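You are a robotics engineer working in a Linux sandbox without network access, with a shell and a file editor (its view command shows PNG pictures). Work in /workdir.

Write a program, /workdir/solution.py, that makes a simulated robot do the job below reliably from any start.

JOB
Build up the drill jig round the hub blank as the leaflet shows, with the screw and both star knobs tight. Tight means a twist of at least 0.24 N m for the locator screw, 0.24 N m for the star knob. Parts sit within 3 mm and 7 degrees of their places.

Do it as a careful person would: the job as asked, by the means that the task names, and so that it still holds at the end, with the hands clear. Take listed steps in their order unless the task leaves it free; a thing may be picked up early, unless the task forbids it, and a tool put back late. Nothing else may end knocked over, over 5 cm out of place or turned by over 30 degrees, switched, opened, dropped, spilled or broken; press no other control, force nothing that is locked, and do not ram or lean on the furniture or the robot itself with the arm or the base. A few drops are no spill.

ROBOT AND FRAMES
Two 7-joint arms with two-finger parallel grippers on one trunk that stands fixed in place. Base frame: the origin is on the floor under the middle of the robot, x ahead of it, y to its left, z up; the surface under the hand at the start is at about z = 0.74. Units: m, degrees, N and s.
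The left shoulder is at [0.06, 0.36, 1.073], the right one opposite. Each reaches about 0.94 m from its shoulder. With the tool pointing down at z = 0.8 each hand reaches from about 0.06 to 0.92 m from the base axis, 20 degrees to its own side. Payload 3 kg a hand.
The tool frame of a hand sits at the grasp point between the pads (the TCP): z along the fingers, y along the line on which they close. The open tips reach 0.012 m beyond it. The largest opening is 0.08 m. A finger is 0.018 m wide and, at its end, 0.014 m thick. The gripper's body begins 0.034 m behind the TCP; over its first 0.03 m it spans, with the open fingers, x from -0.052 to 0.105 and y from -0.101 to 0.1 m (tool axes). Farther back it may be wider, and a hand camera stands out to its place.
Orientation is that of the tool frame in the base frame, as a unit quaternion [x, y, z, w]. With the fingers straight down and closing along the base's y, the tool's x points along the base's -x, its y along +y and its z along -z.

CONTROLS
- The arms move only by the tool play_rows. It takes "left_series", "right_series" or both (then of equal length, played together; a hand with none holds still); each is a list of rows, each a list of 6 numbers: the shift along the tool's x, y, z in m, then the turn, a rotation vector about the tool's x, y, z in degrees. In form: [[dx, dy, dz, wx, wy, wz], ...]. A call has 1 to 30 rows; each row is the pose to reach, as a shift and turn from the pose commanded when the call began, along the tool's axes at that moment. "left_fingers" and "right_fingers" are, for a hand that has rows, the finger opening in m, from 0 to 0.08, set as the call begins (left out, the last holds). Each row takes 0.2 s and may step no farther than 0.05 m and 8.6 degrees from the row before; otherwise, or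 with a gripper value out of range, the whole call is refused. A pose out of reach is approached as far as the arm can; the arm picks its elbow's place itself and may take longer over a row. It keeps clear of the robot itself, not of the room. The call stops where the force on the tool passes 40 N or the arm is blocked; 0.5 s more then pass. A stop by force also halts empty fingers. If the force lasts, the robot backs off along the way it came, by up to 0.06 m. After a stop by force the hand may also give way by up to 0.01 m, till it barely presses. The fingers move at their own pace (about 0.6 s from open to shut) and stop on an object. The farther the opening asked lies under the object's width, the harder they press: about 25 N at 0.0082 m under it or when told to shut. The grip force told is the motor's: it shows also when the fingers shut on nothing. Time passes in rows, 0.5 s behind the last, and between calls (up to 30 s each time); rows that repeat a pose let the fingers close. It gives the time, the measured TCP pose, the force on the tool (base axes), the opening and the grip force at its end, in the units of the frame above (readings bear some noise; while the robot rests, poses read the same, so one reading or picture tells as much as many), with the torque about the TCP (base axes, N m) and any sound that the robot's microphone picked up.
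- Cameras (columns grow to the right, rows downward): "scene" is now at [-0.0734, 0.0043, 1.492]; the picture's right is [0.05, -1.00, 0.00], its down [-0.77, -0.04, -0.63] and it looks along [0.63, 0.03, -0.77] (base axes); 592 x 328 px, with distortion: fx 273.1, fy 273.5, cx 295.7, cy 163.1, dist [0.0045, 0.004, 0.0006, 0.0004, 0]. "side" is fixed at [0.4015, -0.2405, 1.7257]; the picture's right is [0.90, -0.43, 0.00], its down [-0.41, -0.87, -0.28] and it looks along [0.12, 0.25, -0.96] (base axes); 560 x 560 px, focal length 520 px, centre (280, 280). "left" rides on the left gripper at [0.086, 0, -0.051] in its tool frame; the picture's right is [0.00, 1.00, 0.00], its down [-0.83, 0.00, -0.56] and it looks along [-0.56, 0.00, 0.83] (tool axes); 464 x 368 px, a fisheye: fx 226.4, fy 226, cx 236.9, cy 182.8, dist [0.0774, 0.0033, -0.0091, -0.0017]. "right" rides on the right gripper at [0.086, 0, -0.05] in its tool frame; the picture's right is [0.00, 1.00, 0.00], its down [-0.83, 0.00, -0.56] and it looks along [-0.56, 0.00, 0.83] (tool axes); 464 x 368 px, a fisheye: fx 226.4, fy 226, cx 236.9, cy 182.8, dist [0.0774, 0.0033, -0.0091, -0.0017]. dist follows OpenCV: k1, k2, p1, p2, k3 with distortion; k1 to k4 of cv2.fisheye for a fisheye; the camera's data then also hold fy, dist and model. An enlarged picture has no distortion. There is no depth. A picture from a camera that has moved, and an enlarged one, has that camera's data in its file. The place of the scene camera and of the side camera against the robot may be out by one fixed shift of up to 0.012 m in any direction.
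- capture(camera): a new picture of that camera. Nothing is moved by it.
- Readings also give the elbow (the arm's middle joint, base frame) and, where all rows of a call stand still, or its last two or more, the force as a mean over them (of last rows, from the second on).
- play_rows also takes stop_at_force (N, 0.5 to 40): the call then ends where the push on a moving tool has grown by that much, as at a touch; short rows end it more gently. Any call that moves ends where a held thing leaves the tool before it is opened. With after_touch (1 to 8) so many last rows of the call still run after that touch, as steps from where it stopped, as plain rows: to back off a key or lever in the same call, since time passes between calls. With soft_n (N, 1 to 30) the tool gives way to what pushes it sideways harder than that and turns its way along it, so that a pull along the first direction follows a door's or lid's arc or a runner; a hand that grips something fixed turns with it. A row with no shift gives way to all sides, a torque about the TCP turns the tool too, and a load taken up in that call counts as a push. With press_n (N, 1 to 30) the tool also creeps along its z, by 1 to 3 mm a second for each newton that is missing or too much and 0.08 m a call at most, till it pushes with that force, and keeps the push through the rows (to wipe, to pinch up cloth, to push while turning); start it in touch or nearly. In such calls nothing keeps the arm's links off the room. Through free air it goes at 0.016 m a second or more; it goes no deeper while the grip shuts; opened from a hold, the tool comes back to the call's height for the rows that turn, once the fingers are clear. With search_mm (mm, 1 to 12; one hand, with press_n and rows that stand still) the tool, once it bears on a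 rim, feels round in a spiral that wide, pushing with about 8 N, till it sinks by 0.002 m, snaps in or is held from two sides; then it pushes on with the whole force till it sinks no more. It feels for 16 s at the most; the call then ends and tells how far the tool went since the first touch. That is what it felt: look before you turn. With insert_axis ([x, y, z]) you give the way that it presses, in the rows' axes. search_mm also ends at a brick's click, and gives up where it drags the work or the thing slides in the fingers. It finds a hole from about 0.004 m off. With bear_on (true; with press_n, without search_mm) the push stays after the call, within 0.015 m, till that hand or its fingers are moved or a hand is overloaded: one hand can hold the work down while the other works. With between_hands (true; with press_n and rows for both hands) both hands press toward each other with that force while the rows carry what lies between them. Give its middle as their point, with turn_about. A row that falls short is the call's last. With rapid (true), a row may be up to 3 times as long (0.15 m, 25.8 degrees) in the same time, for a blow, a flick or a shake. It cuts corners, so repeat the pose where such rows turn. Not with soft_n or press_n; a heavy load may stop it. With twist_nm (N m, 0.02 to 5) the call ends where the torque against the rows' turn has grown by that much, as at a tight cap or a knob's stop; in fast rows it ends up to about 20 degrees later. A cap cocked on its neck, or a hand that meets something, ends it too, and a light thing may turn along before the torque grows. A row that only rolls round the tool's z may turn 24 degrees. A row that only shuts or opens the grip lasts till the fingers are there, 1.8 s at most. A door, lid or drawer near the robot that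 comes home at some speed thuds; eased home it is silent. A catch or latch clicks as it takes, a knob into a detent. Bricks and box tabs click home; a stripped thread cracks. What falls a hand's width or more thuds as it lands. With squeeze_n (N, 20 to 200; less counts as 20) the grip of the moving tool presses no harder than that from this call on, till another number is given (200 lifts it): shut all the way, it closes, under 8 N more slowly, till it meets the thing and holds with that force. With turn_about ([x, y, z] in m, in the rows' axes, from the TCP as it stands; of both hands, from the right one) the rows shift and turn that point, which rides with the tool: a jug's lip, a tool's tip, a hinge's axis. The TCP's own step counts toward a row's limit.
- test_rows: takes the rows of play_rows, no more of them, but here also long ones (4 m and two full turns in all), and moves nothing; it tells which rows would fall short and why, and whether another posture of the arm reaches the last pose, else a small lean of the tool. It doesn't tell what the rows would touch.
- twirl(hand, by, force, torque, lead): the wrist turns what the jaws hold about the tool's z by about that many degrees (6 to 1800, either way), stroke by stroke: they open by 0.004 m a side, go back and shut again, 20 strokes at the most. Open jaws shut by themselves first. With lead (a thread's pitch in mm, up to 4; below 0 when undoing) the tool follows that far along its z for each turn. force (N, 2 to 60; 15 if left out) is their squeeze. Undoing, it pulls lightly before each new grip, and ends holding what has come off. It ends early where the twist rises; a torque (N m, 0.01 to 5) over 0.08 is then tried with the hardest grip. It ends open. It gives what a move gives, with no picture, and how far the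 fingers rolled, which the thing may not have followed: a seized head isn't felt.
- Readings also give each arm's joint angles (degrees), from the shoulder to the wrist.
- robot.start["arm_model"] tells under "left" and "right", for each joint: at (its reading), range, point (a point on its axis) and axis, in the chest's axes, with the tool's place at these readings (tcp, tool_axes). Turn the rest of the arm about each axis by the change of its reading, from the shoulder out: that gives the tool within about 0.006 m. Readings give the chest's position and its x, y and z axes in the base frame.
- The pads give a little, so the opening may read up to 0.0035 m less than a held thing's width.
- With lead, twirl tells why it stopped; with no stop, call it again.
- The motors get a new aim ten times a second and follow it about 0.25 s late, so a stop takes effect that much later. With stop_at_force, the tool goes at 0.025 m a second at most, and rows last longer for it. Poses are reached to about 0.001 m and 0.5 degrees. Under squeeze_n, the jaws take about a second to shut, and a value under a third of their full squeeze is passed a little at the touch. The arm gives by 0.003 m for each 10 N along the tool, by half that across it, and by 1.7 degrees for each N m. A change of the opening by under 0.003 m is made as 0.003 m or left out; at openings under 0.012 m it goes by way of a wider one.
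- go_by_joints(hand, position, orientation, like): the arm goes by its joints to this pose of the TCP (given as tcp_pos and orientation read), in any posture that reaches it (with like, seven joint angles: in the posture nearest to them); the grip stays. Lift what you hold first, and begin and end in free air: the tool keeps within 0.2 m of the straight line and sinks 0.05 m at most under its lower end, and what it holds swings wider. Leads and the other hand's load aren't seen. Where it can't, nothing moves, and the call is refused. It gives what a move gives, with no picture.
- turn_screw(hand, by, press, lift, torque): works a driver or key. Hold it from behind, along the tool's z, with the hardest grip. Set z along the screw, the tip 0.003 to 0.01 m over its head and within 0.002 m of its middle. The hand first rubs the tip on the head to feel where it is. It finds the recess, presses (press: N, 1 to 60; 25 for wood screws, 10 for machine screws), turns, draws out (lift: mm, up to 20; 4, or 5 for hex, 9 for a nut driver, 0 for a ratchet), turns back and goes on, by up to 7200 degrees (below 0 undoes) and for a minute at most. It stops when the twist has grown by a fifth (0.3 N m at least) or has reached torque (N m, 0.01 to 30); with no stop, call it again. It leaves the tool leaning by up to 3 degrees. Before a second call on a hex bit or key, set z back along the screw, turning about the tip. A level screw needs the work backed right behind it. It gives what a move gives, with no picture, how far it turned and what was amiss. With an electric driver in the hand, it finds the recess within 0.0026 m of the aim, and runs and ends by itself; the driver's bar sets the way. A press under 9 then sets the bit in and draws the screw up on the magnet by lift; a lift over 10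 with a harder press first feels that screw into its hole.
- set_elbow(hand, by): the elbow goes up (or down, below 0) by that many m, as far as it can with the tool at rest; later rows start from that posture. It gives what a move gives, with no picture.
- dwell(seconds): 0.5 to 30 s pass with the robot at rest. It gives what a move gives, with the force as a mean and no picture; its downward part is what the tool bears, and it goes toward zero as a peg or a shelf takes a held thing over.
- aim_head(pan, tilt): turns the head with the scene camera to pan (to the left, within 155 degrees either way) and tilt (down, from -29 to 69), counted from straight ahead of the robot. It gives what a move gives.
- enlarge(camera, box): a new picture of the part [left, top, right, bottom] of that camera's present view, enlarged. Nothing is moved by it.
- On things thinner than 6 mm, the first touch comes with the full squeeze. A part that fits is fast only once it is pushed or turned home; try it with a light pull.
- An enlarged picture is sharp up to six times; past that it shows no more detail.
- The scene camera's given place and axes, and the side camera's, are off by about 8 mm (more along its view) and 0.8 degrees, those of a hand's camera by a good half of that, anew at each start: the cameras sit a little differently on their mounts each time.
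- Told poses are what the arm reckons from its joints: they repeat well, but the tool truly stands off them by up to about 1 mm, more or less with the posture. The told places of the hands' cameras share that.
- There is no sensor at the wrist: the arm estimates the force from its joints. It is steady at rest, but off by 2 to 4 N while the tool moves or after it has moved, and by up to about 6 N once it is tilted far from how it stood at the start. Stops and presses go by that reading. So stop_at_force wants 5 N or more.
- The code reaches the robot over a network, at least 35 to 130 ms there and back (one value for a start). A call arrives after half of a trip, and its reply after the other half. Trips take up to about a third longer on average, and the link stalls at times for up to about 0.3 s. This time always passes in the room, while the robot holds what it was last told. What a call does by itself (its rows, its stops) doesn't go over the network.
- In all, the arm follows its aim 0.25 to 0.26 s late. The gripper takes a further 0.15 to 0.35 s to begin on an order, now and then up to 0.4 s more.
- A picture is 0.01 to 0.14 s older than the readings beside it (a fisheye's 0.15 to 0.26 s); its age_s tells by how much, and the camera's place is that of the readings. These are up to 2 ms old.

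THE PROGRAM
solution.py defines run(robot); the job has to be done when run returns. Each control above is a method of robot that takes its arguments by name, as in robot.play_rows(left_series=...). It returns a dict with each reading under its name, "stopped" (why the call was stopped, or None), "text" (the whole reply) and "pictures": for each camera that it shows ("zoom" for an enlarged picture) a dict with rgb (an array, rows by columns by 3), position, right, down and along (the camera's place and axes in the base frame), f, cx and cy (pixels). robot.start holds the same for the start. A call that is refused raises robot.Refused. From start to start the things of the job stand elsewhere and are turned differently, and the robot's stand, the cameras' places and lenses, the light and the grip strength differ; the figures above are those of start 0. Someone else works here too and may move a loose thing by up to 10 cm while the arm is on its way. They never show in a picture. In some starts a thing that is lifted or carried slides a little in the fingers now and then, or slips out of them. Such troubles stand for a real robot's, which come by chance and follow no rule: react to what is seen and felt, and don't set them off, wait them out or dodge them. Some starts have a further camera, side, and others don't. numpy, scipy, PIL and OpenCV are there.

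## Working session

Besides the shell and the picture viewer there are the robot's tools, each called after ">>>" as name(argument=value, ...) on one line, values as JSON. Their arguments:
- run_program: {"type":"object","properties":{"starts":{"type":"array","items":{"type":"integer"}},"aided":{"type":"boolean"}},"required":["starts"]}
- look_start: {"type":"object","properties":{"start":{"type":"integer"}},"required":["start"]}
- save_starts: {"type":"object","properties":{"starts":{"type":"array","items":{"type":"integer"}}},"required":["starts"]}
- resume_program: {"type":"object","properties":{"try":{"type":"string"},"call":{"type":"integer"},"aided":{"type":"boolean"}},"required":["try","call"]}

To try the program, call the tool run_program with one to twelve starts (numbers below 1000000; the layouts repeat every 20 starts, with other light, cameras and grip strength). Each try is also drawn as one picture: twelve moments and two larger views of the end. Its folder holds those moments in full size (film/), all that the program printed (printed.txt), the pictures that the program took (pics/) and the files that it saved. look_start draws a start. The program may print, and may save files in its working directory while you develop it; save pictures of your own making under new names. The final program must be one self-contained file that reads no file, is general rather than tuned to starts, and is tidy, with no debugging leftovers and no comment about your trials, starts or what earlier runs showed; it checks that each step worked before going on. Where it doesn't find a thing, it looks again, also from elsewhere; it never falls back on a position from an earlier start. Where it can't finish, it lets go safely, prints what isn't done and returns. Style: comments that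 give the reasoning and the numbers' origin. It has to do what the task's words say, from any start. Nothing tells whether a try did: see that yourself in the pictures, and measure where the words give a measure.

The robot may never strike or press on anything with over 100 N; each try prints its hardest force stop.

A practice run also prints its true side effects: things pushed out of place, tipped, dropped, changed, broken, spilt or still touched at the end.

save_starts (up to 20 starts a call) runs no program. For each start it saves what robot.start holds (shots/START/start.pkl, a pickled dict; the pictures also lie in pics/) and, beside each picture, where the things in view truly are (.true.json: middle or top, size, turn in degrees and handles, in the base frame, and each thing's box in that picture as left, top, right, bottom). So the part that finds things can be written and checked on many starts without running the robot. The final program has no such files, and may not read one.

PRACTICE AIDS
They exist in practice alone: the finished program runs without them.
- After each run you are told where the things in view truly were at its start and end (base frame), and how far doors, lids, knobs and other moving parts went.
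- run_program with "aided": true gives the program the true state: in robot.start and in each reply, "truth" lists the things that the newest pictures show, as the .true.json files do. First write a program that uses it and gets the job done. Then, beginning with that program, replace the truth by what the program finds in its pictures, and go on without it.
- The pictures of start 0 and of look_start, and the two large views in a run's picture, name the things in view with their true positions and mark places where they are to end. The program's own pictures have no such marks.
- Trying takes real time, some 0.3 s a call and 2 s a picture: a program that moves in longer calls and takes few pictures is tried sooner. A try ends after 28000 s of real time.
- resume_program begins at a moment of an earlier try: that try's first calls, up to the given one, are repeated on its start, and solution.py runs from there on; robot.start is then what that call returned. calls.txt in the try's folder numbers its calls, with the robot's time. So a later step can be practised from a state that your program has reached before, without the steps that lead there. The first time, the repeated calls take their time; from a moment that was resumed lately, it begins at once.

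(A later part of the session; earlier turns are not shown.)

View /workdir/runs/019_start316/film.png

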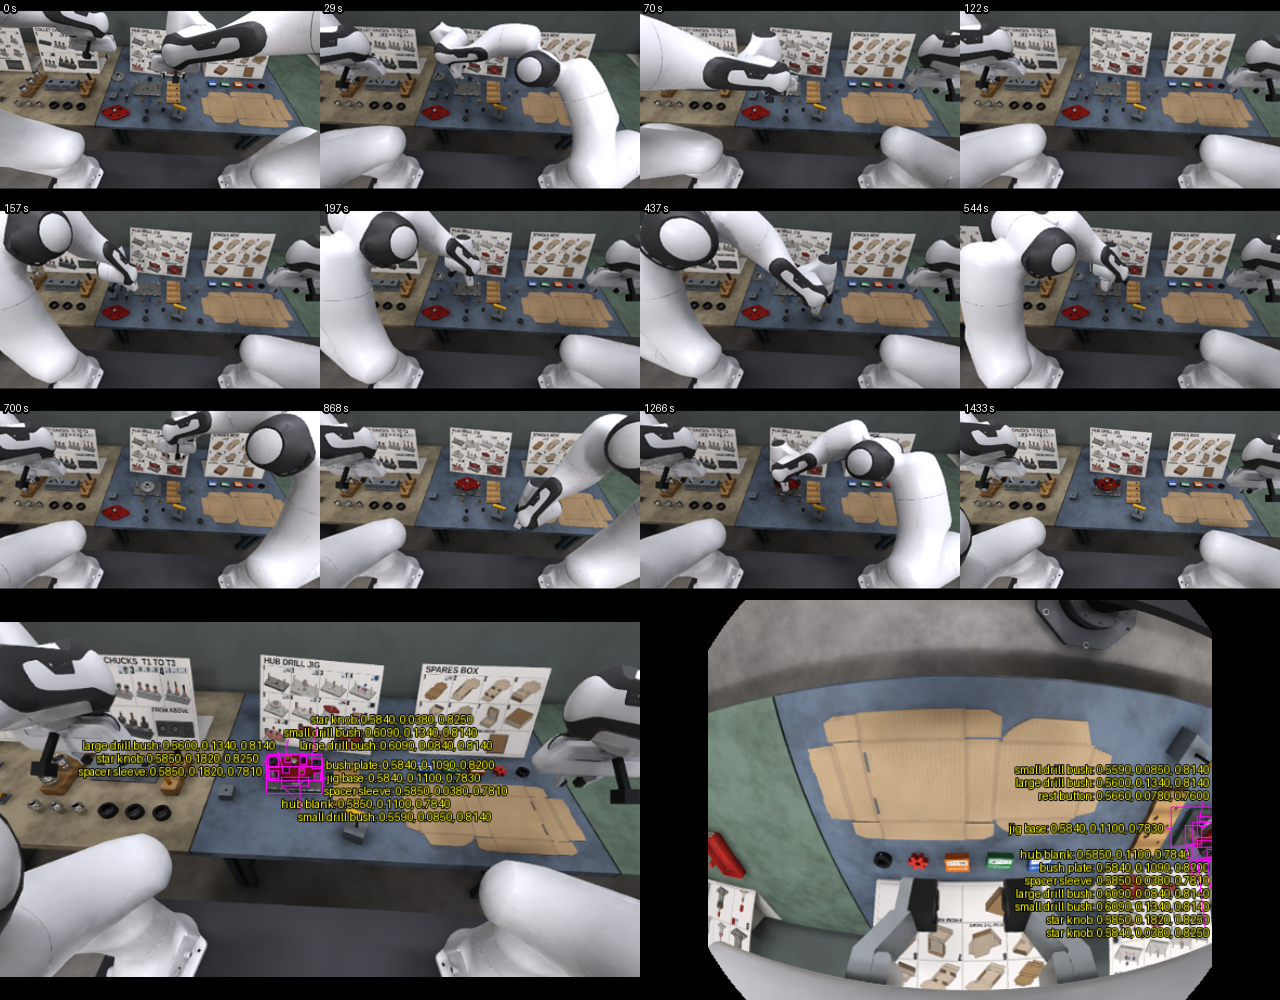

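```bash
cd /workdir && ls && wc -l src/*.py dev/*.py && cat src/10_head.py
```

```text
alltruth.pkl
dev
pics
runs
shots
solution.py
src
start0
   121 src/10_head.py
   292 src/20_shapes.py
   269 src/30_vision.py
   217 src/40_arm.py
   175 src/50_bench.py
   608 src/60_job.py
    66 dev/cal0.py
   136 dev/core.py
    22 dev/idall.py
    54 dev/lib0.py
     3 dev/main.py
    15 dev/mont.py
     6 dev/sub.py
    23 dev/x1.py
    31 dev/x2.py
    24 dev/x3.py
    13 dev/x4.py
  2075 total
"""Builds up the hub drill jig as its leaflet shows.

Lengths are in metres and angles in degrees unless a name says otherwise.
"""
import itertools
from functools import cached_property

import cv2
import numpy as np
from scipy import ndimage
from scipy.optimize import least_squares
from scipy.spatial.transform import Rotation

MM = 0.001
TABLE = 0.74  # the bench top, as the task gives it
UP = np.array([0.0, 0.0, 1.0])
DOWN = np.diag([-1.0, 1.0, -1.0])  # the tool's axes: fingers down, closing along y


def turn(vector):
    """Matrix of a rotation vector given in degrees."""
    return Rotation.from_rotvec(vector, degrees=True).as_matrix()


def turn_vector(matrix):
    return Rotation.from_matrix(matrix).as_rotvec(degrees=True)


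def spin(angle):
    return turn(UP * angle)


def length(vector):
    return np.linalg.norm(vector, axis=-1)


def unit(vector):
    return vector / np.maximum(length(vector), 1e-12)[..., None]


def swing(a, b):
    """The shortest rotation that takes direction a to direction b."""
    axis = np.cross(a, b)
    return turn(unit(axis) * np.degrees(np.arctan2(length(axis), a @ b)))


def heading(vector):
    return np.degrees(np.arctan2(vector[1], vector[0]))


def wrap(angle, period=360.0):
    return (angle + period / 2) % period - period / 2


def grid(*axes):
    return np.stack(np.meshgrid(*axes, indexing="ij"), -1).reshape(-1, len(axes))


def steps(reach, step):
    """Evenly spaced values from -reach to reach."""
    count = int(round(reach / step))
    return np.arange(-count, count + 1) * step


class Pose:
    """Place and axes of a hand, a camera or a part."""

    def __init__(self, pos, axes=None):
        self.pos = np.array(pos, float)
        self.axes = np.eye(3) if axes is None else np.array(axes, float)

    def __matmul__(self, other):
        return Pose(self.out(other.pos), self.axes @ other.axes)

    def inverse(self):
        return Pose(-self.pos @ self.axes, self.axes.T)

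    def out(self, points):
        return np.asarray(points) @ self.axes.T + self.pos

    def into(self, points):
        return (np.asarray(points) - self.pos) @ self.axes

    def moved(self, shift):
        return Pose(self.pos + shift, self.axes)

    def raised(self, height):
        return self.moved(UP * height)

    def spun(self, angle, point=(0, 0, 0)):
        """Turned about the vertical through a point of its own."""
        pivot = self.out(point)
        return Pose(pivot + spin(angle) @ (self.pos - pivot), spin(angle) @ self.axes)

    def at_height(self, z):
        return self.raised(z - self.pos[2])

    def matches(self, other, distance=MM, angle=0.5):
        return length(self.pos - other.pos) < distance and length(turn_vector(self.axes @ other.axes.T)) < angle

    def nudged(self, step):
        """Shifted by step[:3] and turned about its origin by step[3:] (radians)."""
        return Pose(self.pos + step[:3], turn(np.degrees(step[3:])) @ self.axes)

    @property
    def axis(self):
        return self.axes[:, 2]

    @property
    def yaw(self):
        return heading(self.axes[:, 0])

    @property
    def tilt(self):
        return np.degrees(np.arccos(np.clip(self.axis[2], -1, 1)))

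    @property
    def lying(self):
        return 30 < self.tilt < 150
```

```bash
cd /workdir && cat src/60_job.py
```

```text
# ---------------------------------------------------------------------------
# The leaflet's steps, and the ways to take hold of a part
# ---------------------------------------------------------------------------

TRAVEL = TABLE + 0.245  # at this TCP height the hand's body passes over the 0.27 high leaflet
WIDE_VIEW = [100, 0, 374, 274]  # the part of a hand camera's picture that shows the bench below it
TIGHT = 0.45  # N m: the 0.24 asked for, plus the 0.2 by which the wrist's torque reading may be off


class Step(Thing):
    """A part in its seat, which is given in the frame of the jig's base or of the key's block.

    `host` is the step whose part guides it in, `entry` how far over its seat it first meets
    that part, and `thread` how far over its seat it has to be turned from, by `lead` mm a turn.
    """

    def __init__(self, shape, place=(0, 0), height=0, host=None, entry=0, thread=0, lead=0):
        self.shape, self.seat, self.host = shape, Pose([*place[:2], height * MM]), host
        self.entry, self.thread, self.lead = entry * MM, thread * MM, lead
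        self.ground, self.frame = host.ground if host else self, None
        self.yaws = shape.seat_yaws
        self.begun = False

    @property
    def pose(self):
        return self.ground.frame @ self.seat

    @pose.setter
    def pose(self, seen):
        self.ground.frame = Pose(seen.pos, spin(seen.yaw)) @ self.seat.inverse()


def leaflet_steps():
    """The steps in the leaflet's order; the heights (mm) were measured by touch."""
    base, middle = Step(BASE), (0, 0)
    locator = Step(LOCATOR, middle, 17, base, entry=3)
    plate = Step(PLATE, middle, 62, base, entry=24.4)
    return [base, locator,
            Step(SCREW, middle, 8.7, locator, entry=35.3, thread=6.3, lead=1.25),
            *(Step(BUTTON, hole, 11, base, entry=9) for hole in BASE.holes),
            Step(HUB, middle, 29.5, base, entry=14.5),
            *(Step(SLEEVE, stud, 20, base, entry=66.4) for stud in BASE.studs),
            plate,
            *(Step(KNOB, stud, 74, plate, entry=12.4, thread=11, lead=1.5) for stud in BASE.studs),
            *(Step(LARGE_BUSH, hole, 62, plate, entry=12) for hole in PLATE.large_holes),
            *(Step(SMALL_BUSH, hole, 62, plate, entry=12) for hole in PLATE.small_holes)]


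def grasp(shape, yaw, pitch=0):
    """The tool in an upright part's frame; pitched, it stays higher by what its tips' corners dip."""
    angle = np.radians(pitch)
    dip = (12 * np.cos(angle) + 9 * abs(np.sin(angle)) - 12) * MM
    return Pose(UP * (shape.grip + dip), hand_axes(yaw) @ turn([0, pitch, 0]))


def grasps(part, pitch):
    """The tool's poses, in the part's frame, for taking it as it rests with the hand pitched so."""
    shape, rest = part.shape, part.rest
    if not rest.tilt:
        return [grasp(shape, yaw, pitch) for yaw in shape.grip_yaws] if pitch in shape.pitches else []
    tools, pad = [], grid([-9, 9], [0], [-7, 12]) * MM
    body = np.vstack([grid(*box.T) for box in hand_boxes(0)[6:]])
    for yaw in range(0, 360, 10) if rest.tilt > 150 else (90, -90):
        tool = Pose(np.zeros(3), rest.axes.T @ hand_axes(yaw) @ turn([0, pitch, 0]))
        # A fallen part is mostly taken by its stem, with the pads ending just short of its usual grip.
        span = tool.out(pad)[:, 2]
        tool = tool.raised(shape.grip - 12 * MM - span.min() if by_top(tool) else shape.stem_end - span.max())
        # Where the tips would come within 1.5 mm of the bench, the hand stays higher.
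        lacking = max(1.5 * MM - (rest @ tool).out(pad)[:, 2].min(), 0) / max(rest.axes[2, 1], 0.5)
        tool = tool.moved([0, lacking, 0])
        if lacking < 10.5 * MM and (rest @ tool).out(body)[:, 2].min() > 3 * MM:
            tools.append(tool)
    return tools


def by_top(hold):
    """Whether a part is held from its top, so that the hand can stand it upright."""
    return hold.tilt > 145


def ready(hold):
    """Whether a part is held straight from its top, as fitting it needs."""
    return hold.tilt > 174


def passable(hold):
    """Whether a part is held by its stem with its top clear of the hand's body and camera."""
    return hold.tilt < 96 and hold.axis[0] < 0.1


def clearance(tool, opening, points):
    """The least gap between the points and the hand on its way along its axis to this pose."""
    local = tool.into(points)
    local = local[(local[:, 2] < 11.5 * MM) & (length(local[:, :2]) < 0.13), None]
    low, high = hand_boxes(opening).transpose(1, 0, 2)
    gaps = np.maximum(low - local, local - high)
    gaps[..., 2] = local[..., 2] - high[:, 2]
    return gaps.max(2).min(initial=1.0)


def blind(tool, points):
    """Whether points stand between the TCP and the hand's camera, 86 mm beside and 51 mm behind it."""
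    x, y, z = tool.into(points).T
    return ((abs(y) < 10 * MM) & (0 < x) & (x < 86 * MM) & (z < 5 * MM - 0.6 * x)).any()


def backed_off(tool, distance):
    """Back along the tool's axis, but straight up where it leans only to right a held part."""
    return tool.moved(distance * (UP if tool.tilt > 174 else -tool.axis))


def overhead(tool, height=TRAVEL):
    """The pose at travelling height from which the hand comes straight to this one."""
    return backed_off(tool, max(height - tool.pos[2], 0) / max(-tool.axis[2], 0.5))


# ---------------------------------------------------------------------------
# The job
# ---------------------------------------------------------------------------

class Job:
    def __init__(self, robot):
        self.robot = robot
        self.arms = [Arm(robot, "left"), Arm(robot, "right")]
        self.steps = leaflet_steps()
        self.base, self.done = self.steps[0], self.steps[:1]  # the base is there from the start
        self.rack = Step(KEY, host=Step(BLOCK), entry=32.5)
        self.rack.yaws = (0,)  # the key goes back the way it stood
        self.bench = None
        self.loose = []  # the key and the parts that are not yet built in
        self.stale = True  # whether the bench has to be surveyed again
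        self.surveys = 0
        self.bumps = []  # poses of the tool at which something went wrong
        self.tasks = [("find the jig's base", self.find_jig), ("make room round the jig", self.make_room)]
        for step in self.steps[1:]:
            self.tasks.append((f"fit the {step.shape.name}", self.fit, step))
            if step.shape is SCREW:
                self.tasks += [("tighten the locator screw", self.tighten, step), ("put the key back", self.return_key)]

    # -- Moving about -------------------------------------------------------

    def other(self, arm):
        return self.arms[arm is self.arms[0]]

    def park(self, arm):
        if not arm.parked:
            arm.move(overhead(arm.aim), arm.parking)
            arm.lift_elbow()

    def travel(self, arm, goal, fingers=None):
        """Up, across and down to the goal, with the other arm out of the way."""
        self.park(self.other(arm))
        arm.move(overhead(arm.aim), overhead(goal), goal, rest=1, fingers=fingers)
        arm.lift_elbow()

    def passing_height(self, arm, tool):
        """The least height at which the hand and its load pass everything at this place by 12 mm."""
        load = Thing(arm.held.shape, tool @ arm.held.pose)
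        points = self.obstacles(self.done + self.loose, tool.pos)
        span = max(load.shape.radius, load.shape.height / 2 * load.pose.lying) + 16 * MM
        below = points[length((points - load.middle)[:, :2]) < span, 2].max(initial=TABLE + 5 * MM)
        tool = tool.raised(below + 12 * MM - load.foot[2])
        while tool.pos[2] < TRAVEL and clearance(tool, arm.opening, points) < 12 * MM:
            tool = tool.raised(8 * MM)
        return tool.pos[2]

    def carry(self, arm, goal):
        """Travels slowly and as low as things allow: what slips out from high up may bounce off the bench."""
        self.park(self.other(arm))
        start = overhead(arm.aim, self.passing_height(arm, arm.aim))
        tools = [start, *arm.path(start, goal, 20 * MM)]
        heights = np.array([self.passing_height(arm, tool) for tool in tools])
        heights[-1] = max(heights[-1], goal.pos[2])
        rows = np.arange(len(tools))
        heights = (heights - 25 * MM * abs(rows[:, None] - rows)).max(1)  # it climbs 25 mm a row at most
        tools = [tool.at_height(height) for tool, height in zip(tools, heights)]
        arm.move(tools[0], tools[1:], goal, stride=20 * MM, rest=1)
        arm.lift_elbow()

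    def obstacles(self, things, place):
        points = np.vstack([self.bench.tops, *(thing.skin() for thing in things)])
        return points[length((points - place)[:, :2]) < 0.22]

    def cost(self, arm, tool, opening, points):
        """How awkward a pose is; one unit counts like a millimetre less room for the hand."""
        wrist = abs(arm.coordinates(tool)[6] - arm.middle_yaw(tool.pos))
        spare = min(arm.spare_reach(tool), arm.spare_reach(overhead(tool)))
        if wrist > 150 or spare < 10 * MM:
            return np.inf
        tight = max(10 - clearance(tool, opening, points) / MM, 0)
        if tight > 10 and clearance(backed_off(tool, 70 * MM), opening, points) < 0:
            return np.inf  # up to there the hand moves fast, and not by feel
        bumps = sum(tool.matches(bump, 30 * MM, 35) for bump in self.bumps)
        reach = max(3 - spare / 0.03, 0) + arm.cramped(tool.pos) / 0.015
        return tight + max(tight - 6, 0) + wrist / 60 + reach + 15 * bumps

    # -- Looking round ------------------------------------------------------

    def find_jig(self):
        """Finds the base by its green recess, then calibrates both hand cameras on it."""
        arm = self.arms[0]
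        for lookout in ((0.55, 0.03), (0.55, -0.12), (0.55, 0.2), (0.68, 0.03), (0.45, 0.03)):
            self.travel(arm, Pose([*lookout, 1.05], DOWN))
            views = [arm.enlarge(WIDE_VIEW)]
            fits = [locate(views, BASE, Pose([*place[:2], TABLE]), 9 * MM, deviations(5 * MM, 8 * MM, 0.3, 4),
                           steps(90, 4) + half_turn)
                    for place in blobs(views, "green", TABLE + 18 * MM, 10 * MM, 35 * MM) for half_turn in (0, 180)]
            pose, fit = max(fits, key=lambda option: option[1], default=(None, 0))
            if fit > 0.45:
                self.base.pose = pose
                if all(self.calibrate(each) for each in self.arms[::-1]):
                    return
        raise Trouble("the jig's base was not found")

    def calibrate(self, arm):
        """Views the base from six sides, which tells how the camera really sits on the hand."""
        base, views, fits = self.base.pose, [], []
        for yaw, back, height, lean in ((20, 0.04, 0.15, 0), (-60, 0.04, 0.15, 0), (-150, 0.04, 0.15, 0),
                                        (-90, 0, 0.17, -20), (-90, 0.02, 0.17, 22), (-30, 0, 0.22, 0)):
            axes = hand_axes(arm.sign * yaw)
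            goal = arm.within_reach(Pose(base.pos + UP * height - back * axes[:, 0], axes @ turn([0, lean, 0])))
            if views:
                arm.move(goal, rest=1)
            else:
                self.travel(arm, goal)
            views.append(arm.look(base.pos + UP * 0.03, 0.22))
            fits.append(locate(views[-1:], BASE, base, 20 * MM, deviations(10 * MM, 8 * MM, 0.5, 3))[0])
        mount, base, error = fit_mount(views, fits, base)
        if error < 0.7 * MM:
            arm.mount, self.base.pose = mount, base
        return error < 0.7 * MM

    def on_bench(self, place):
        """Whether a place belongs to this job's stretch of the bench, not to a neighbour's."""
        ahead, left, _ = place - self.base.pose.pos
        return -0.35 < ahead < 0.27 and -0.48 < left < 0.4 and (self.bench is None or self.bench.bears(place))

    def survey(self):
        """Pictures the whole bench, each time from other places, and finds what is not yet built in."""
        middle = self.base.pose.pos + level(0.03, 137 * self.surveys) * (self.surveys > 0)
        self.surveys += 1
        views = []
        for arm in sorted(self.arms, key=lambda arm: abs(arm.aim.pos[1])):
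            near, far = (0.02, 0.21) if arm.sign > 0 else (-0.14, -0.33)
            for ahead, left in ((0.05, near), (0.05, far), (-0.09, far), (-0.09, near), (-0.23, near), (-0.23, far)):
                self.travel(arm, arm.within_reach(overhead(Pose(middle + [ahead, left, 0], DOWN))), fingers=0.08)
                views.append(arm.enlarge(WIDE_VIEW))
                views[-1].blockers = self.done[1:]
        missing = [KEY] + [step.shape for step in self.steps if step not in self.done]
        self.loose, self.stale = identify(views, missing, self.done, self.on_bench), False
        if self.bench is None:
            self.bench = Bench(views, self.base.pose.pos, self.done + self.loose)

    def see_host(self, views, host, reach):
        """Brings the jig's or the block's pose up to date from the part that the next one goes into."""
        # Tightening can turn the base on the bench; the round locator shows nothing of that.
        yaws = (0,) if host.shape is LOCATOR else steps(1.5 * reach / MM, 1.5)
        pose, fit = locate(views, host.shape, host.pose, reach, deviations(3 * MM, 2 * MM, 0.2, 1), yaws)
        if fit > 0.45:
            host.pose = pose
        return fit > 0.45

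    def find_again(self, arm, ground):
        """Seeks the base or the block from higher up, as far round as someone may have pushed it."""
        arm.move(overhead(arm.aim), rest=1)
        pose, fit = locate([arm.look(ground.middle, 0.4)], ground.shape, ground.pose, 0.11,
                           deviations(5 * MM, MM, 0.01, 5), steps(45, 5))
        if fit > 0.35:
            ground.pose = pose

    # -- Picking up and setting down ----------------------------------------

    def can_fit(self, arm, shape):
        """Whether the arm reaches the seat that the next part of this shape goes to."""
        step = next((step for step in self.steps[len(self.done):] if step.shape is shape), self.base)
        return arm.spare_reach(overhead(Pose(step.pose.pos, DOWN))) > 15 * MM

    def best_grasp(self, part, built):
        """The least awkward way to take a part, as (cost, arm, the tool in the part's frame)."""
        points = self.obstacles([thing for thing in built + self.loose if thing is not part], part.pose.pos)
        options = [(np.inf, None, None)]
        for pitch in Shape.pitches:
            if min(option[0] for option in options) < 4:
                break
            for arm, tool in itertools.product(self.arms, grasps(part, pitch)):
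                hold, goal = tool.inverse(), part.pose @ tool
                # Unless it can be fitted or handed over like this, it has to be set down and taken again.
                direct = ready(hold) and self.can_fit(arm, part.shape) or passable(hold)
                cost = self.cost(arm, goal, part.shape.opening, points) + 2 * blind(goal, points)
                options.append((cost + 4 * (not direct) + abs(pitch) / 10, arm, tool))
< truncated lines 291-318 >
....rest.tilt)) + 30 * MM)
            pose, fit = locate([view], shape, part.pose, reach, deviations(5 * MM, rise, tilt, 5), plane=plane)
            if fit > 0.25:
                views.append(view)
                part.pose = refine(views, shape, pose, deviations(3 * MM, 3 * MM, tilt, 3))
            elif gap:  # in the last look a neighbour may hide it
                raise Trouble(f"the {shape.name} is not where it was")
        if arm.gap_to(part.pose @ tool) > 0.7 * MM:
            arm.go(part.pose @ tool, stride=MM, rest=1, stop_at_force=10)
        arm.seize(part, shape.width if by_top(tool) else shape.stem_width)
        arm.rest = shape.rests[0] if by_top(tool) else part.rest

    def pick(self, arm, part, tool):
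        """Lifts the part, unless a close look shows that it has to be taken in another way."""
        self.bumps.append(part.pose @ tool)
        self.stale = True  # both hold until the part is safely in the hand
        self.travel(arm, backed_off(part.pose @ tool, 70 * MM), fingers=part.shape.opening)
        view = self.look_closely(arm, part)
        if view:
            self.close_in(arm, part, tool, view)
            if part.shape is KEY and not part.rest.tilt:
                self.rack.pose = part.pose
            self.loose.remove(part)
        self.bumps.pop()
        self.stale = False
        if view:
            arm.move(arm.aim.raised(self.rack.entry + 5 * MM if part.shape is KEY else 12 * MM), stride=6 * MM)

    def release(self, arm):
        arm.let_go()
        arm.move(backed_off(arm.aim, 45 * MM), rest=1)

    def best_pose(self, arm, poses):
        """Of poses for the held thing at one place, the index of the one that is least awkward for the hand."""
        shape, points = arm.held.shape, self.obstacles(self.done + self.loose, poses[0].pos)
        costs = [self.cost(arm, arm.tool_for(pose), shape.opening, points) for pose in poses]
        if min(costs) == np.inf:
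            raise Trouble(f"the {arm.side} arm cannot bring the {shape.name} to its place")
        return int(np.argmin(costs))

    def set_down(self, arm):
        """Sets the held part down on a free spot where it can be taken from above."""
        def wanted(places):
            distance = length((places - arm.shoulder)[..., :2])
            return (places[..., 0] < base[0] + 0.03) & (distance < 0.72) & (arm.cramped(places) == 0)

        shape, base = arm.held.shape, self.base.pose.pos
        spot = min(self.bench.free_spots(self.done + self.loose, wanted),
                   key=lambda spot: self.best_grasp(Thing(shape, Pose(spot)), self.steps)[0])
        poses = [Pose([*spot[:2], base[2]], spin(yaw)) @ arm.rest for yaw in range(0, 360, 30)]
        if arm.rest.tilt:  # turned so that it can be taken for handing over
            poses = [pose for pose in poses if self.best_grasp(Thing(shape, pose), self.done)[0] < 4] or poses
        pose = poses[self.best_pose(arm, poses)]
        self.carry(arm, arm.tool_for(pose).raised(25 * MM))
        arm.see_held()
        goal = arm.tool_for(pose)
        arm.move(goal.raised(6 * MM), stride=8 * MM, stop_at_force=20)
        arm.go(goal.raised(-8 * MM), stride=1.5 * MM, stop_at_force=7)
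        arm.check_hold()
        if arm.pose.pos[2] > goal.pos[2] + 5 * MM:
            self.bench.rule_out(spot)
            raise Trouble(f"there is no room to set the {shape.name} down")
        self.loose.append(Thing(shape, pose))
        self.release(arm)

    def hand_over(self, giver):
        """Rights a fallen part: both hands lean towards each other, and the free one takes it by its top."""
        (shape, hold), taker = giver.held, self.other(giver)
        lean = turn([0, (hold.tilt - 180) / 2, 0])
        self.travel(giver, Pose([0.45, 0, TRAVEL], hand_axes(-90 * giver.sign) @ lean))
        giver.check_hold()
        part = Thing(shape, giver.pose @ hold)
        tool = min((grasp(shape, yaw) for yaw in shape.grip_yaws),
                   key=lambda tool: abs(taker.coordinates(part.pose @ tool)[6] + 80 * taker.sign))
        taker.move(*(backed_off(part.pose @ tool, gap) for gap in (0.2, 70 * MM)), rest=1, fingers=shape.opening)
        view = taker.look(part.middle, max(2 * shape.radius, shape.height) + 44 * MM)
        part.pose, fit = locate([view], shape, part.pose, 7 * MM, deviations(3 * MM, 3 * MM, 1, 2), plane=part.pose.axes)
        if fit < 0.25:
            raise Trouble(f"the {shape.name} is not seen in the other hand")
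        self.close_in(taker, part, tool, view, in_air=True)
        self.release(giver)

    def put_away(self, arm):
        if arm.held.shape is KEY and by_top(arm.held.pose):
            self.insert(arm, self.rack)
            self.loose.append(Thing(KEY, self.rack.pose))
            self.release(arm)
        else:
            self.set_down(arm)

    def fetch(self, shape):
        """Ends with a thing of this shape held straight from its top; gives the arm."""
        for _ in range(8):
            arm = next((arm for arm in self.arms if arm.held), None)
            if arm is None:
                if self.stale or not any(part.shape is shape for part in self.loose):
                    self.survey()
                options = [(*self.best_grasp(part, self.done), part) for part in self.loose if part.shape is shape]
                cost, arm, tool, part = min(options, key=lambda option: option[0], default=[np.inf] * 4)
                if cost == np.inf:
                    self.stale = True
                    raise Trouble(f"no {shape.name} was found within reach")
                self.pick(arm, part, tool)
            elif arm.held.shape is shape and ready(arm.held.pose) and self.can_fit(arm, shape):
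                return arm
            elif arm.held.shape is shape and passable(arm.held.pose):
                self.hand_over(arm)
            else:
                self.put_away(arm)
        raise Trouble(f"the {shape.name} could not be taken by its top")

    def make_room(self):
        """Moves into the open those parts that the growing jig would shut in."""
        for arm in self.arms:
            if arm.held:
                self.set_down(arm)
        if self.stale:
            self.survey()
        for part in [part for part in self.loose if part.shape.radius < 30 * MM]:
            last = max(k for k, step in enumerate(self.steps) if step.shape is part.shape)
            later = self.best_grasp(part, self.steps[:last])[0]
            cost, arm, tool = self.best_grasp(part, self.done)
            if later > max(cost + 3, 7):
                self.pick(arm, part, tool)
                if arm.held:
                    self.set_down(arm)

    # -- Fitting the parts --------------------------------------------------

    def line_up(self, arm, step):
        """Brings the held thing over the step's seat by sight; gives the tool's pose for it there."""
        shape, views = arm.held.shape, []
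        yaw = step.yaws[self.best_pose(arm, [step.pose.spun(yaw) for yaw in step.yaws])]
        for gap, around, reach in ((32 * MM, 150 * MM, 6 * MM), (14 * MM, 50 * MM, 2 * MM)):
            goal = arm.tool_for(step.pose.spun(yaw)).raised(step.entry + gap)
            if views:
                arm.move(goal, stride=20 * MM, rest=1)
            else:
                self.carry(arm, goal)
            arm.see_held()
            views.append(arm.look(step.pose.out(UP * (step.entry + gap / 3)), 2 * shape.radius + around))
            views[-1].blockers = self.done + [Thing(shape, arm.pose @ arm.held.pose)]
            if not self.see_host(views, step.host, reach):
                self.bumps.append(arm.tool_for(step.pose.spun(yaw)))
                self.find_again(arm, step.ground)
                raise Trouble(f"the {step.host.shape.name} is not where it was")
        return arm.tool_for(step.pose.spun(yaw))

    def lower(self, arm, goal, entry):
        """Feels the held thing down to the goal from `entry` over it; gives how far it stays short."""
        arm.move(goal.raised(entry + 3 * MM), stride=2 * MM, rest=1)
        arm.settle(goal.raised(entry + 2 * MM))
        arm.go(goal.raised(-4 * MM), stride=1.5 * MM, stop_at_force=8)
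        for _ in range(2):
            arm.check_hold()
            if arm.pose.pos[2] - goal.pos[2] < min(2 * MM, 0.3 * entry):
                break
            arm.search()
        return arm.pose.pos[2] - goal.pos[2]

    def insert(self, arm, step):
        """Sets the held thing into its seat or onto its thread; gives the tool's pose for it when home."""
        goal = self.line_up(arm, step)
        step.begun = True
        # After a touch the hand gives way, so a seated part reads up to 3 mm short.
        if self.lower(arm, goal.raised(step.thread), step.entry - step.thread) > 3.2 * MM:
            arm.move(arm.aim.at_height(goal.pos[2] + step.entry + 10 * MM), stride=3 * MM)
            raise Trouble(f"the {step.shape.name} does not go into its place")
        return goal

    def screw_down(self, arm, step, goal):
        """Turns the part between the fingers down its thread; they end open."""
        torque = TIGHT if step.shape is KNOB else 0.12  # the screw is tightened with the key
        arm.held = None
        left = arm.pose.pos[2] - goal.pos[2] - 1.5 * MM
        for _ in range(6):
            reply = arm.work(self.robot.twirl, by=1800, force=20, torque=torque, lead=step.lead)
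            if "torque asked for" in (reply["stopped"] or ""):
                return
            # The hand lags behind the thread, so it is brought down to where the part must be by now.
            left = max(left - reply["fingers rolled"] / 360 * step.lead * MM, 0)
            arm.go(arm.aim.at_height(goal.pos[2] + left), stride=1.5 * MM, stop_at_force=8)
        raise Trouble(f"the {step.shape.name} does not get tight")

    def inspect(self, arm, step):
        """From just above the seat: the part that stands in or over it, or None."""
        shape = step.shape
        views = [arm.look(step.middle, 2 * shape.radius + 70 * MM)]
        views[0].blockers = self.done + [step]
        self.see_host(views, step.host, 3 * MM)
        poses = [step.pose.spun(yaw) for yaw in (shape.search_yaws if shape is KNOB else (0,))]
        fits = []
        # One view hardly tells a shift along its ray, so a place over the seat has to match clearly better.
        for rise, handicap in ((0, 0), (step.entry + 3 * MM, 0.08)):
            pose = search(views, shape, poses, (steps(rise / 2, 0.5 * MM) + rise / 2)[:, None] * UP, 0.7 * MM)
            pose = refine(views, shape, pose, deviations(0.5 * MM, 0.5 * MM, 0.01, 5))
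            fits.append((match(views, shape, pose) - handicap, pose))
        fit, pose = max(fits, key=lambda option: option[0])
        return Thing(shape, pose) if fit > 0.4 else None

    def fit(self, step):
        """Puts a part in; after trouble it goes on with whatever that has left at the seat."""
        shape, part = step.shape, None
        if step.begun and not any(arm.held for arm in self.arms):
            _, arm, tool = self.best_grasp(Thing(shape, step.pose), self.done)
            self.travel(arm, backed_off(step.pose @ tool, 45 * MM + step.entry), fingers=shape.opening)
            part = self.inspect(arm, step)
        rise = part.pose.pos[2] - step.pose.pos[2] if part else np.inf
        if rise > step.thread + 2 * MM:
            if part:
                self.loose.append(part)
                self.pick(arm, part, tool)
            arm = self.fetch(shape)
            goal = self.insert(arm, step)
        elif step.lead:
            goal = part.pose.at_height(step.pose.pos[2]) @ tool
            self.close_in(arm, part, tool, arm.look(part.middle, 2 * shape.radius + 44 * MM))
        if step.lead:
            self.screw_down(arm, step, goal)
        arm.grip(shape.opening)
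        arm.held = None
        arm.move(backed_off(arm.aim, 45 * MM), rest=1)
        part = self.inspect(arm, step)
        if not part or length(part.pose.pos - step.pose.pos) > 2.5 * MM:
            self.bumps.append(arm.aim.raised(-45 * MM))
            raise Trouble(f"the {shape.name} is not seen in its seat")
        self.done.append(step)

    def tighten(self, screw):
        """Tightens the locator screw with the key."""
        head = Step(KEY, height=(screw.seat.pos[2] + SCREW.height - TIP.low) / MM, host=screw.host,
                    entry=18)  # from that much higher the black tip is seen beside the black head
        arm = self.fetch(KEY)
        goal = self.line_up(arm, head)
        arm.move(goal.raised(7 * MM), stride=8 * MM)
        arm.settle(goal.raised(4 * MM))
        report = arm.work(self.robot.turn_screw, by=1080, press=10, lift=5, torque=TIGHT)["stopped"]
        slack = arm.aim
        # The proof is a slow further turn, which has to meet clearly more than the twist asked for.
        stopped = arm.go([slack.spun(-angle) for angle in range(1, 16)], twist_nm=0.33)
        arm.move(slack, rest=1)  # drawn out under twist, the key would drag the jig along
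        arm.move(slack.raised(15 * MM), stride=3 * MM)
        if "torque grew" not in (stopped or ""):
            self.bumps.append(slack)
            raise Trouble(f"the key has not tightened the screw: {report}")

    def return_key(self):
        self.put_away(self.fetch(KEY))

    # -- Keeping going ------------------------------------------------------

    def recover(self):
        """After trouble the hands draw back and go up, with whatever they still hold."""
        for arm in self.arms:
            if arm.held and not arm.holds():
                arm.held, self.stale = None, True
            if not arm.parked:
                arm.go(backed_off(arm.aim, 25 * MM), stride=5 * MM)
                arm.go(overhead(arm.aim))

    def attempt(self, action, *arguments):
        """Tries an action up to six times; tells whether it worked."""
        for _ in range(6):
            try:
                action(*arguments)
                return True
            except (Trouble, self.robot.Refused) as trouble:
                print(f"Setback: {trouble}.")
                self.recover()
        return False

    def leave(self, arm):
        """Leaves the hand empty and clear of the work."""
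        if arm.held:
            self.put_away(arm)
        self.park(arm)

    def build(self):
        """Works through the tasks as far as they succeed; gives the words for those left undone."""
        while self.tasks and self.attempt(*self.tasks[0][1:]):
            del self.tasks[0]
        undone = [words for words, *_ in self.tasks]
        for arm in sorted(self.arms, key=lambda arm: arm.held is None):
            if not self.attempt(self.leave, arm):
                undone.append(f"empty and withdraw the {arm.side} hand")
        return undone


def run(robot):
    undone = Job(robot).build()
    print("Not done: " + "; ".join(undone) + "." if undone else "The jig is built.")
```

```bash
cd /workdir && sed -n 286,322p src/60_job.py && cat src/40_arm.py
```

```text
                hold, goal = tool.inverse(), part.pose @ tool
                # Unless it can be fitted or handed over like this, it has to be set down and taken again.
                direct = ready(hold) and self.can_fit(arm, part.shape) or passable(hold)
                cost = self.cost(arm, goal, part.shape.opening, points) + 2 * blind(goal, points)
                options.append((cost + 4 * (not direct) + abs(pitch) / 10, arm, tool))
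        return min(options, key=lambda option: option[0])

    def look_closely(self, arm, part):
        """Sees just where and how the part rests; gives the view, or None if it rests otherwise than thought."""
        shape, rest = part.shape, part.rest
        # A fallen part may point the other way, and then has to be in the picture just as well.
        span = 2 * max(shape.radius, shape.blob_height * rest.lying) + 44 * MM
        views = [arm.look(part.pose.out(UP * shape.blob_height) if rest.lying else part.middle, span)]
        options = []
        for other in shape.rests:
            pose = part.pose if other is rest else other.moved(part.foot)
            pose, fit = locate(views, shape, pose, 9 * MM, deviations(5 * MM, 0.1 * MM, 0.01, 5), shape.looks(other))
            options.append((fit - (other is not rest) * (0.03 if rest.tilt else 0.1), pose))  # parts seldom fall
        fit, pose = max(options, key=lambda option: option[0])
        if fit < 0.25:
            raise Trouble(f"the {shape.name} is not where it was")
        as_thought, part.pose = pose.matches(part.pose, 0.1, 12), pose
        return views[0] if as_thought else None

    def close_in(self, arm, part, tool, view, in_air=False):
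        """From 70 mm away, where `view` was taken, brings the fingers round the part by sight, and shuts them."""
        shape, views = part.shape, [view]
        rise, tilt, plane = (3 * MM, 1, part.pose.axes) if in_air else (0.1 * MM, 0.01, np.eye(3))
        for gap, reach in ((25 * MM, 3 * MM), (0, 2 * MM)):
            goal = backed_off(part.pose @ tool, gap)
            if arm.go(goal, stride=5 * MM, rest=1, stop_at_force=10) and arm.gap_to(goal) > 2 * MM:
                raise Trouble(f"the hand met something on its way to the {shape.name}")
            view = arm.look(part.middle, max(2 * shape.radius, shape.height * bool(part.rest.tilt)) + 30 * MM)
            pose, fit = locate([view], shape, part.pose, reach, deviations(5 * MM, rise, tilt, 5), plane=plane)
            if fit > 0.25:
                views.append(view)
                part.pose = refine(views, shape, pose, deviations(3 * MM, 3 * MM, tilt, 3))
# ---------------------------------------------------------------------------
# One arm with its gripper and camera
# ---------------------------------------------------------------------------

class Trouble(Exception):
    """A step did not work as planned."""


def hand_axes(yaw, lean=np.zeros(3)):
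    """The tool's axes: pointing down, turned by `yaw`, then leant by a level rotation vector."""
    return turn(lean) @ spin(yaw) @ DOWN


class Arm:
    def __init__(self, robot, side):
        self.robot, self.side = robot, side
        self.sign = 1 if side == "left" else -1
        self.model = robot.start["arm_model"][side]
        self.shoulder = np.add(robot.start["chest position"], self.model["point"][0])
        self.parking = Pose([0.35, self.sign * 0.5, 1.05], DOWN)  # clear of the work and of the other arm
        self.read(robot.start)
        self.aim = self.pose  # rows count from the pose last commanded
        self.held = None  # a Thing, with its pose in the tool frame
        self.rest = None  # the resting pose in which that thing can be set down
        self.lens_picture = robot.start["pictures"][side]
        self.told_mount = self.pose.inverse() @ told_camera(self.lens_picture)
        self.mount = Pose(np.zeros(3))  # the true camera in the frame of the told one

    def read(self, reply):
        self.pose = Pose(reply[self.side + "_tcp_pos"],
                         Rotation.from_quat(reply[self.side + "_orientation"]).as_matrix())
        self.opening = reply[self.side + "_width"]
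        self.elbow = np.array(reply[self.side + "_elbow"])
        return reply

    def middle_yaw(self, pos):
        """The yaw at which the last joint (-209 to 119 degrees) is in the middle of its range."""
        return heading(pos - self.shoulder) - self.sign * 45

    def spare_reach(self, tool):
        """How much farther the elbow could stretch at this pose.

        The wrist's centre lies 0.21 behind the TCP and 0.088 beside the tool's
        axis, and gets at most 0.719 away from the shoulder.
        """
        shoulder = tool.into(self.shoulder) + [0, 0, 0.21]
        return 0.719 - np.hypot(length(shoulder[:2]) - 0.088, shoulder[2])

    def cramped(self, places):
        """How much too near the shoulder a place is: within 0.3 the elbow is fully bent and has to swing out."""
        return np.maximum(0.3 - length((places - self.shoulder)[..., :2]), 0)

    def within_reach(self, tool):
        """The pose, drawn towards the shoulder or away from it as far as it has to be."""
        lacking = max(20 * MM - self.spare_reach(tool), 0) - self.cramped(tool.pos)
        return tool.moved(lacking * unit((self.shoulder - tool.pos) * [1, 1, 0]))

    def lift_elbow(self):
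        """Left to itself the elbow drifts sideways, until the arm meets the robot's head."""
        outwards = unit((self.pose.out([0, 0, -0.21]) - self.shoulder) * [1, 1, 0])
        if abs(np.cross(outwards, self.elbow - self.shoulder)[2]) > 0.1 and not self.cramped(self.pose.pos):
            self.read(self.robot.set_elbow(hand=self.side, by=0.3))

    @property
    def parked(self):
        return self.aim.matches(self.parking, 20 * MM, 10)

    def coordinates(self, pose):
        """Place, lean and yaw. Going straight in these never winds the wrist through its stop."""
        lean = swing(-UP, pose.axis)
        middle = self.middle_yaw(pose.pos)
        yaw = heading((lean.T @ pose.axes @ DOWN)[:, 0])
        return np.r_[pose.pos, turn_vector(lean), middle + wrap(yaw - middle)]

    def rows(self, poses):
        return [[*self.aim.into(pose.pos).tolist(), *turn_vector(self.aim.axes.T @ pose.axes).tolist()]
                for pose in poses]

    def play(self, poses, fingers=None, **options):
        options[self.side + "_series"] = self.rows(poses)
        if fingers is not None:
            options[self.side + "_fingers"] = float(np.clip(fingers, 0, 0.08))
        reply = self.read(self.robot.play_rows(**options))
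        # The robot does not tell its commanded pose, and stops and feeling moves change it. So the
        # reckoned one is drawn towards the measured one: gently while the gap is no more than the
        # joints' sticking (under 1 mm and half a degree), else all the way.
        shift = self.pose.pos - poses[-1].pos
        twist = turn_vector(self.pose.axes @ poses[-1].axes.T)
        self.aim = poses[-1].nudged(np.r_[shift * (1 if length(shift) > MM else 0.35),
                                          np.radians(twist) * (1 if length(twist) > 0.6 else 0.35)])
        return reply

    def work(self, control, **options):
        """Runs one of the robot's own routines, which leaves the hand where it ends."""
        reply = self.read(control(hand=self.side, **options))
        self.aim = self.pose
        return reply

    def path(self, start, goal, stride):
        """Rows from start to goal that speed up and slow down over two rows each."""
        first, change = self.coordinates(start), self.coordinates(goal) - self.coordinates(start)
        upright = max(length(first[3:6]), length(first[3:6] + change[3:6])) < 1
        if upright and length(change[:3]) < MM:
            turning = abs(change[6]) / 20  # a pure roll may take 24 degrees a row, any other turn 8.6
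        else:
            turning = (length(change[3:6]) + abs(change[6])) / 8.2
        need = max(length(change[:3]) / stride, turning)
        paces = np.ones(max(1, int(np.ceil(need))))
        if length(change[:3]) > 20 * MM and stride > 10 * MM:
            paces = np.r_[0.4, paces[1:], 0.45, 0.15]
        places = first + np.cumsum(paces / paces.sum())[:, None] * change
        return [Pose(place[:3], hand_axes(place[6], place[3:6])) for place in places]

    def go(self, *goals, stride=0.048, rest=0, fingers=None, **options):
        """Moves through the goals, each a pose or a list of rows; gives why it was stopped, or None."""
        poses = []
        for goal in goals:
            start = poses[-1] if poses else self.aim
            if isinstance(goal, list):
                poses += goal
            elif goal is goals[-1] and not poses or not start.matches(goal):
                poses += self.path(start, goal, stride)
        poses += poses[-1:] * rest
        while poses:
            # A call takes 30 rows, and a rotation vector is unique below half a turn only.
            near = [length(turn_vector(self.aim.axes.T @ pose.axes)) < 150 for pose in poses[:30]]
            count = (near + [False]).index(False)
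            stopped = self.play(poses[:count], fingers, **options)["stopped"]
            if stopped or not self.pose.matches(poses[count - 1], 8 * MM, 4):
                return stopped or "the pose is out of reach"
            poses, fingers = poses[count:], None
        return None

    def move(self, *goals, **options):
        """A move through free air."""
        stopped = self.go(*goals, **options)
        if stopped:
            raise Trouble(f"the {self.side} arm was stopped: {stopped}")

    def gap_to(self, goal):
        return length(self.pose.pos - goal.pos)

    def settle(self, goal):
        """A short move, repeated until the joints' sticking has left less than 0.4 mm sideways."""
        for _ in range(3):
            self.move(goal, stride=2 * MM, rest=1)
            if length((self.pose.pos - goal.pos)[:2]) < 0.4 * MM:
                return

    def search(self):
        """Has the robot feel round for the hole that the held thing has just missed."""
        self.play([self.aim] * 2, press_n=10, search_mm=3)
        self.aim = self.pose

    def grip(self, opening):
        self.play([self.aim], fingers=opening)

    def seize(self, part, width):
        """Shuts the fingers on a part that stands between them."""
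        hold = self.pose.inverse() @ part.pose
        hold.pos[1] = 0  # the pads centre it
        self.grip(0)
        self.held = Thing(part.shape, hold)
        if not -3.5 * MM < self.opening - width < 2 * MM:  # the pads give by up to 3.5 mm
            self.let_go()
            raise Trouble(f"the fingers did not close on the {part.shape.name}")

    def holds(self):
        return self.opening > 2.5 * MM

    def check_hold(self):
        if not self.holds():
            raise Trouble(f"the {self.held.shape.name} has slipped out of the fingers")

    def let_go(self):
        self.grip(self.held.shape.opening)
        self.held = None

    def tool_for(self, pose):
        """The tool's pose that brings the held thing to this one."""
        return pose @ self.held.pose.inverse()

    def see_held(self):
        """Measures the held thing again, as it may have slid down or turned between the pads."""
        self.check_hold()
        shape, hold = self.held
        views = [self.look(self.pose.out(self.held.middle), max(2 * shape.radius, shape.height) + 40 * MM)]
        fits = []
        # One view cannot tell a shift along its ray, so a freer fit has to match clearly better.
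        for slide, sway, handicap in ((0, 0, 0), (7 * MM, 0, 0.05), (7 * MM, 24, 0.2)):
            poses = [self.pose @ Pose(np.zeros(3), turn([0, pitch, 0])) @ hold for pitch in steps(sway, 3)]
            pose = search(views, shape, poses, -(steps(slide, 0.5 * MM) + 0.8 * slide)[:, None] * UP, 0.6 * MM)
            pose = refine(views, shape, pose, deviations(0.5 * MM, 0.5 * MM + slide / 7, shape.sway + sway / 12, 2))
            fits.append((match(views, shape, pose) - handicap, pose))
        pose = self.pose.inverse() @ max(fits, key=lambda fit: fit[0])[1]
        if shape is KEY:  # it keeps the lean that it had in its block, which only its tip shows well
            poses = [self.pose @ Pose(np.zeros(3), turn([0, pitch, 0])) @ pose for pitch in steps(6, 0.25)]
            pose = search(views, TIP, poses, steps(1.5 * MM, 0.25 * MM)[:, None] * self.pose.axes[:, 1], 0.4 * MM)
            if match(views, TIP, pose, 0.4 * MM) > 0.62:  # else it stands before something black
                self.held.pose = self.pose.inverse() @ pose
        elif pose.axis @ hold.axis > np.cos(np.radians(1.5)):  # too small a tilt to be told on a short part
            self.held.pose = Pose(pose.pos, swing(pose.axis, hold.axis) @ pose.axes)
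        else:
            self.held.pose = pose

    def look(self, point, span):
        """An enlarged picture, `span` wide at the point."""
        lens = Lens(self.lens_picture, self.pose @ self.told_mount @ self.mount)
        half = np.clip(span / 2 / lens.pixel_size(point), 36, 180)  # 36: it is sharp up to six times
        centre = np.clip(lens.project(np.array(point)), half, lens.size - half)
        return self.enlarge(np.r_[centre - half, centre + half].round().astype(int).tolist())

    def enlarge(self, box):
        picture = self.robot.enlarge(camera=self.side, box=box)["pictures"]["zoom"]
        return View(picture, self.side, self.mount, self.pose, self.opening)
```

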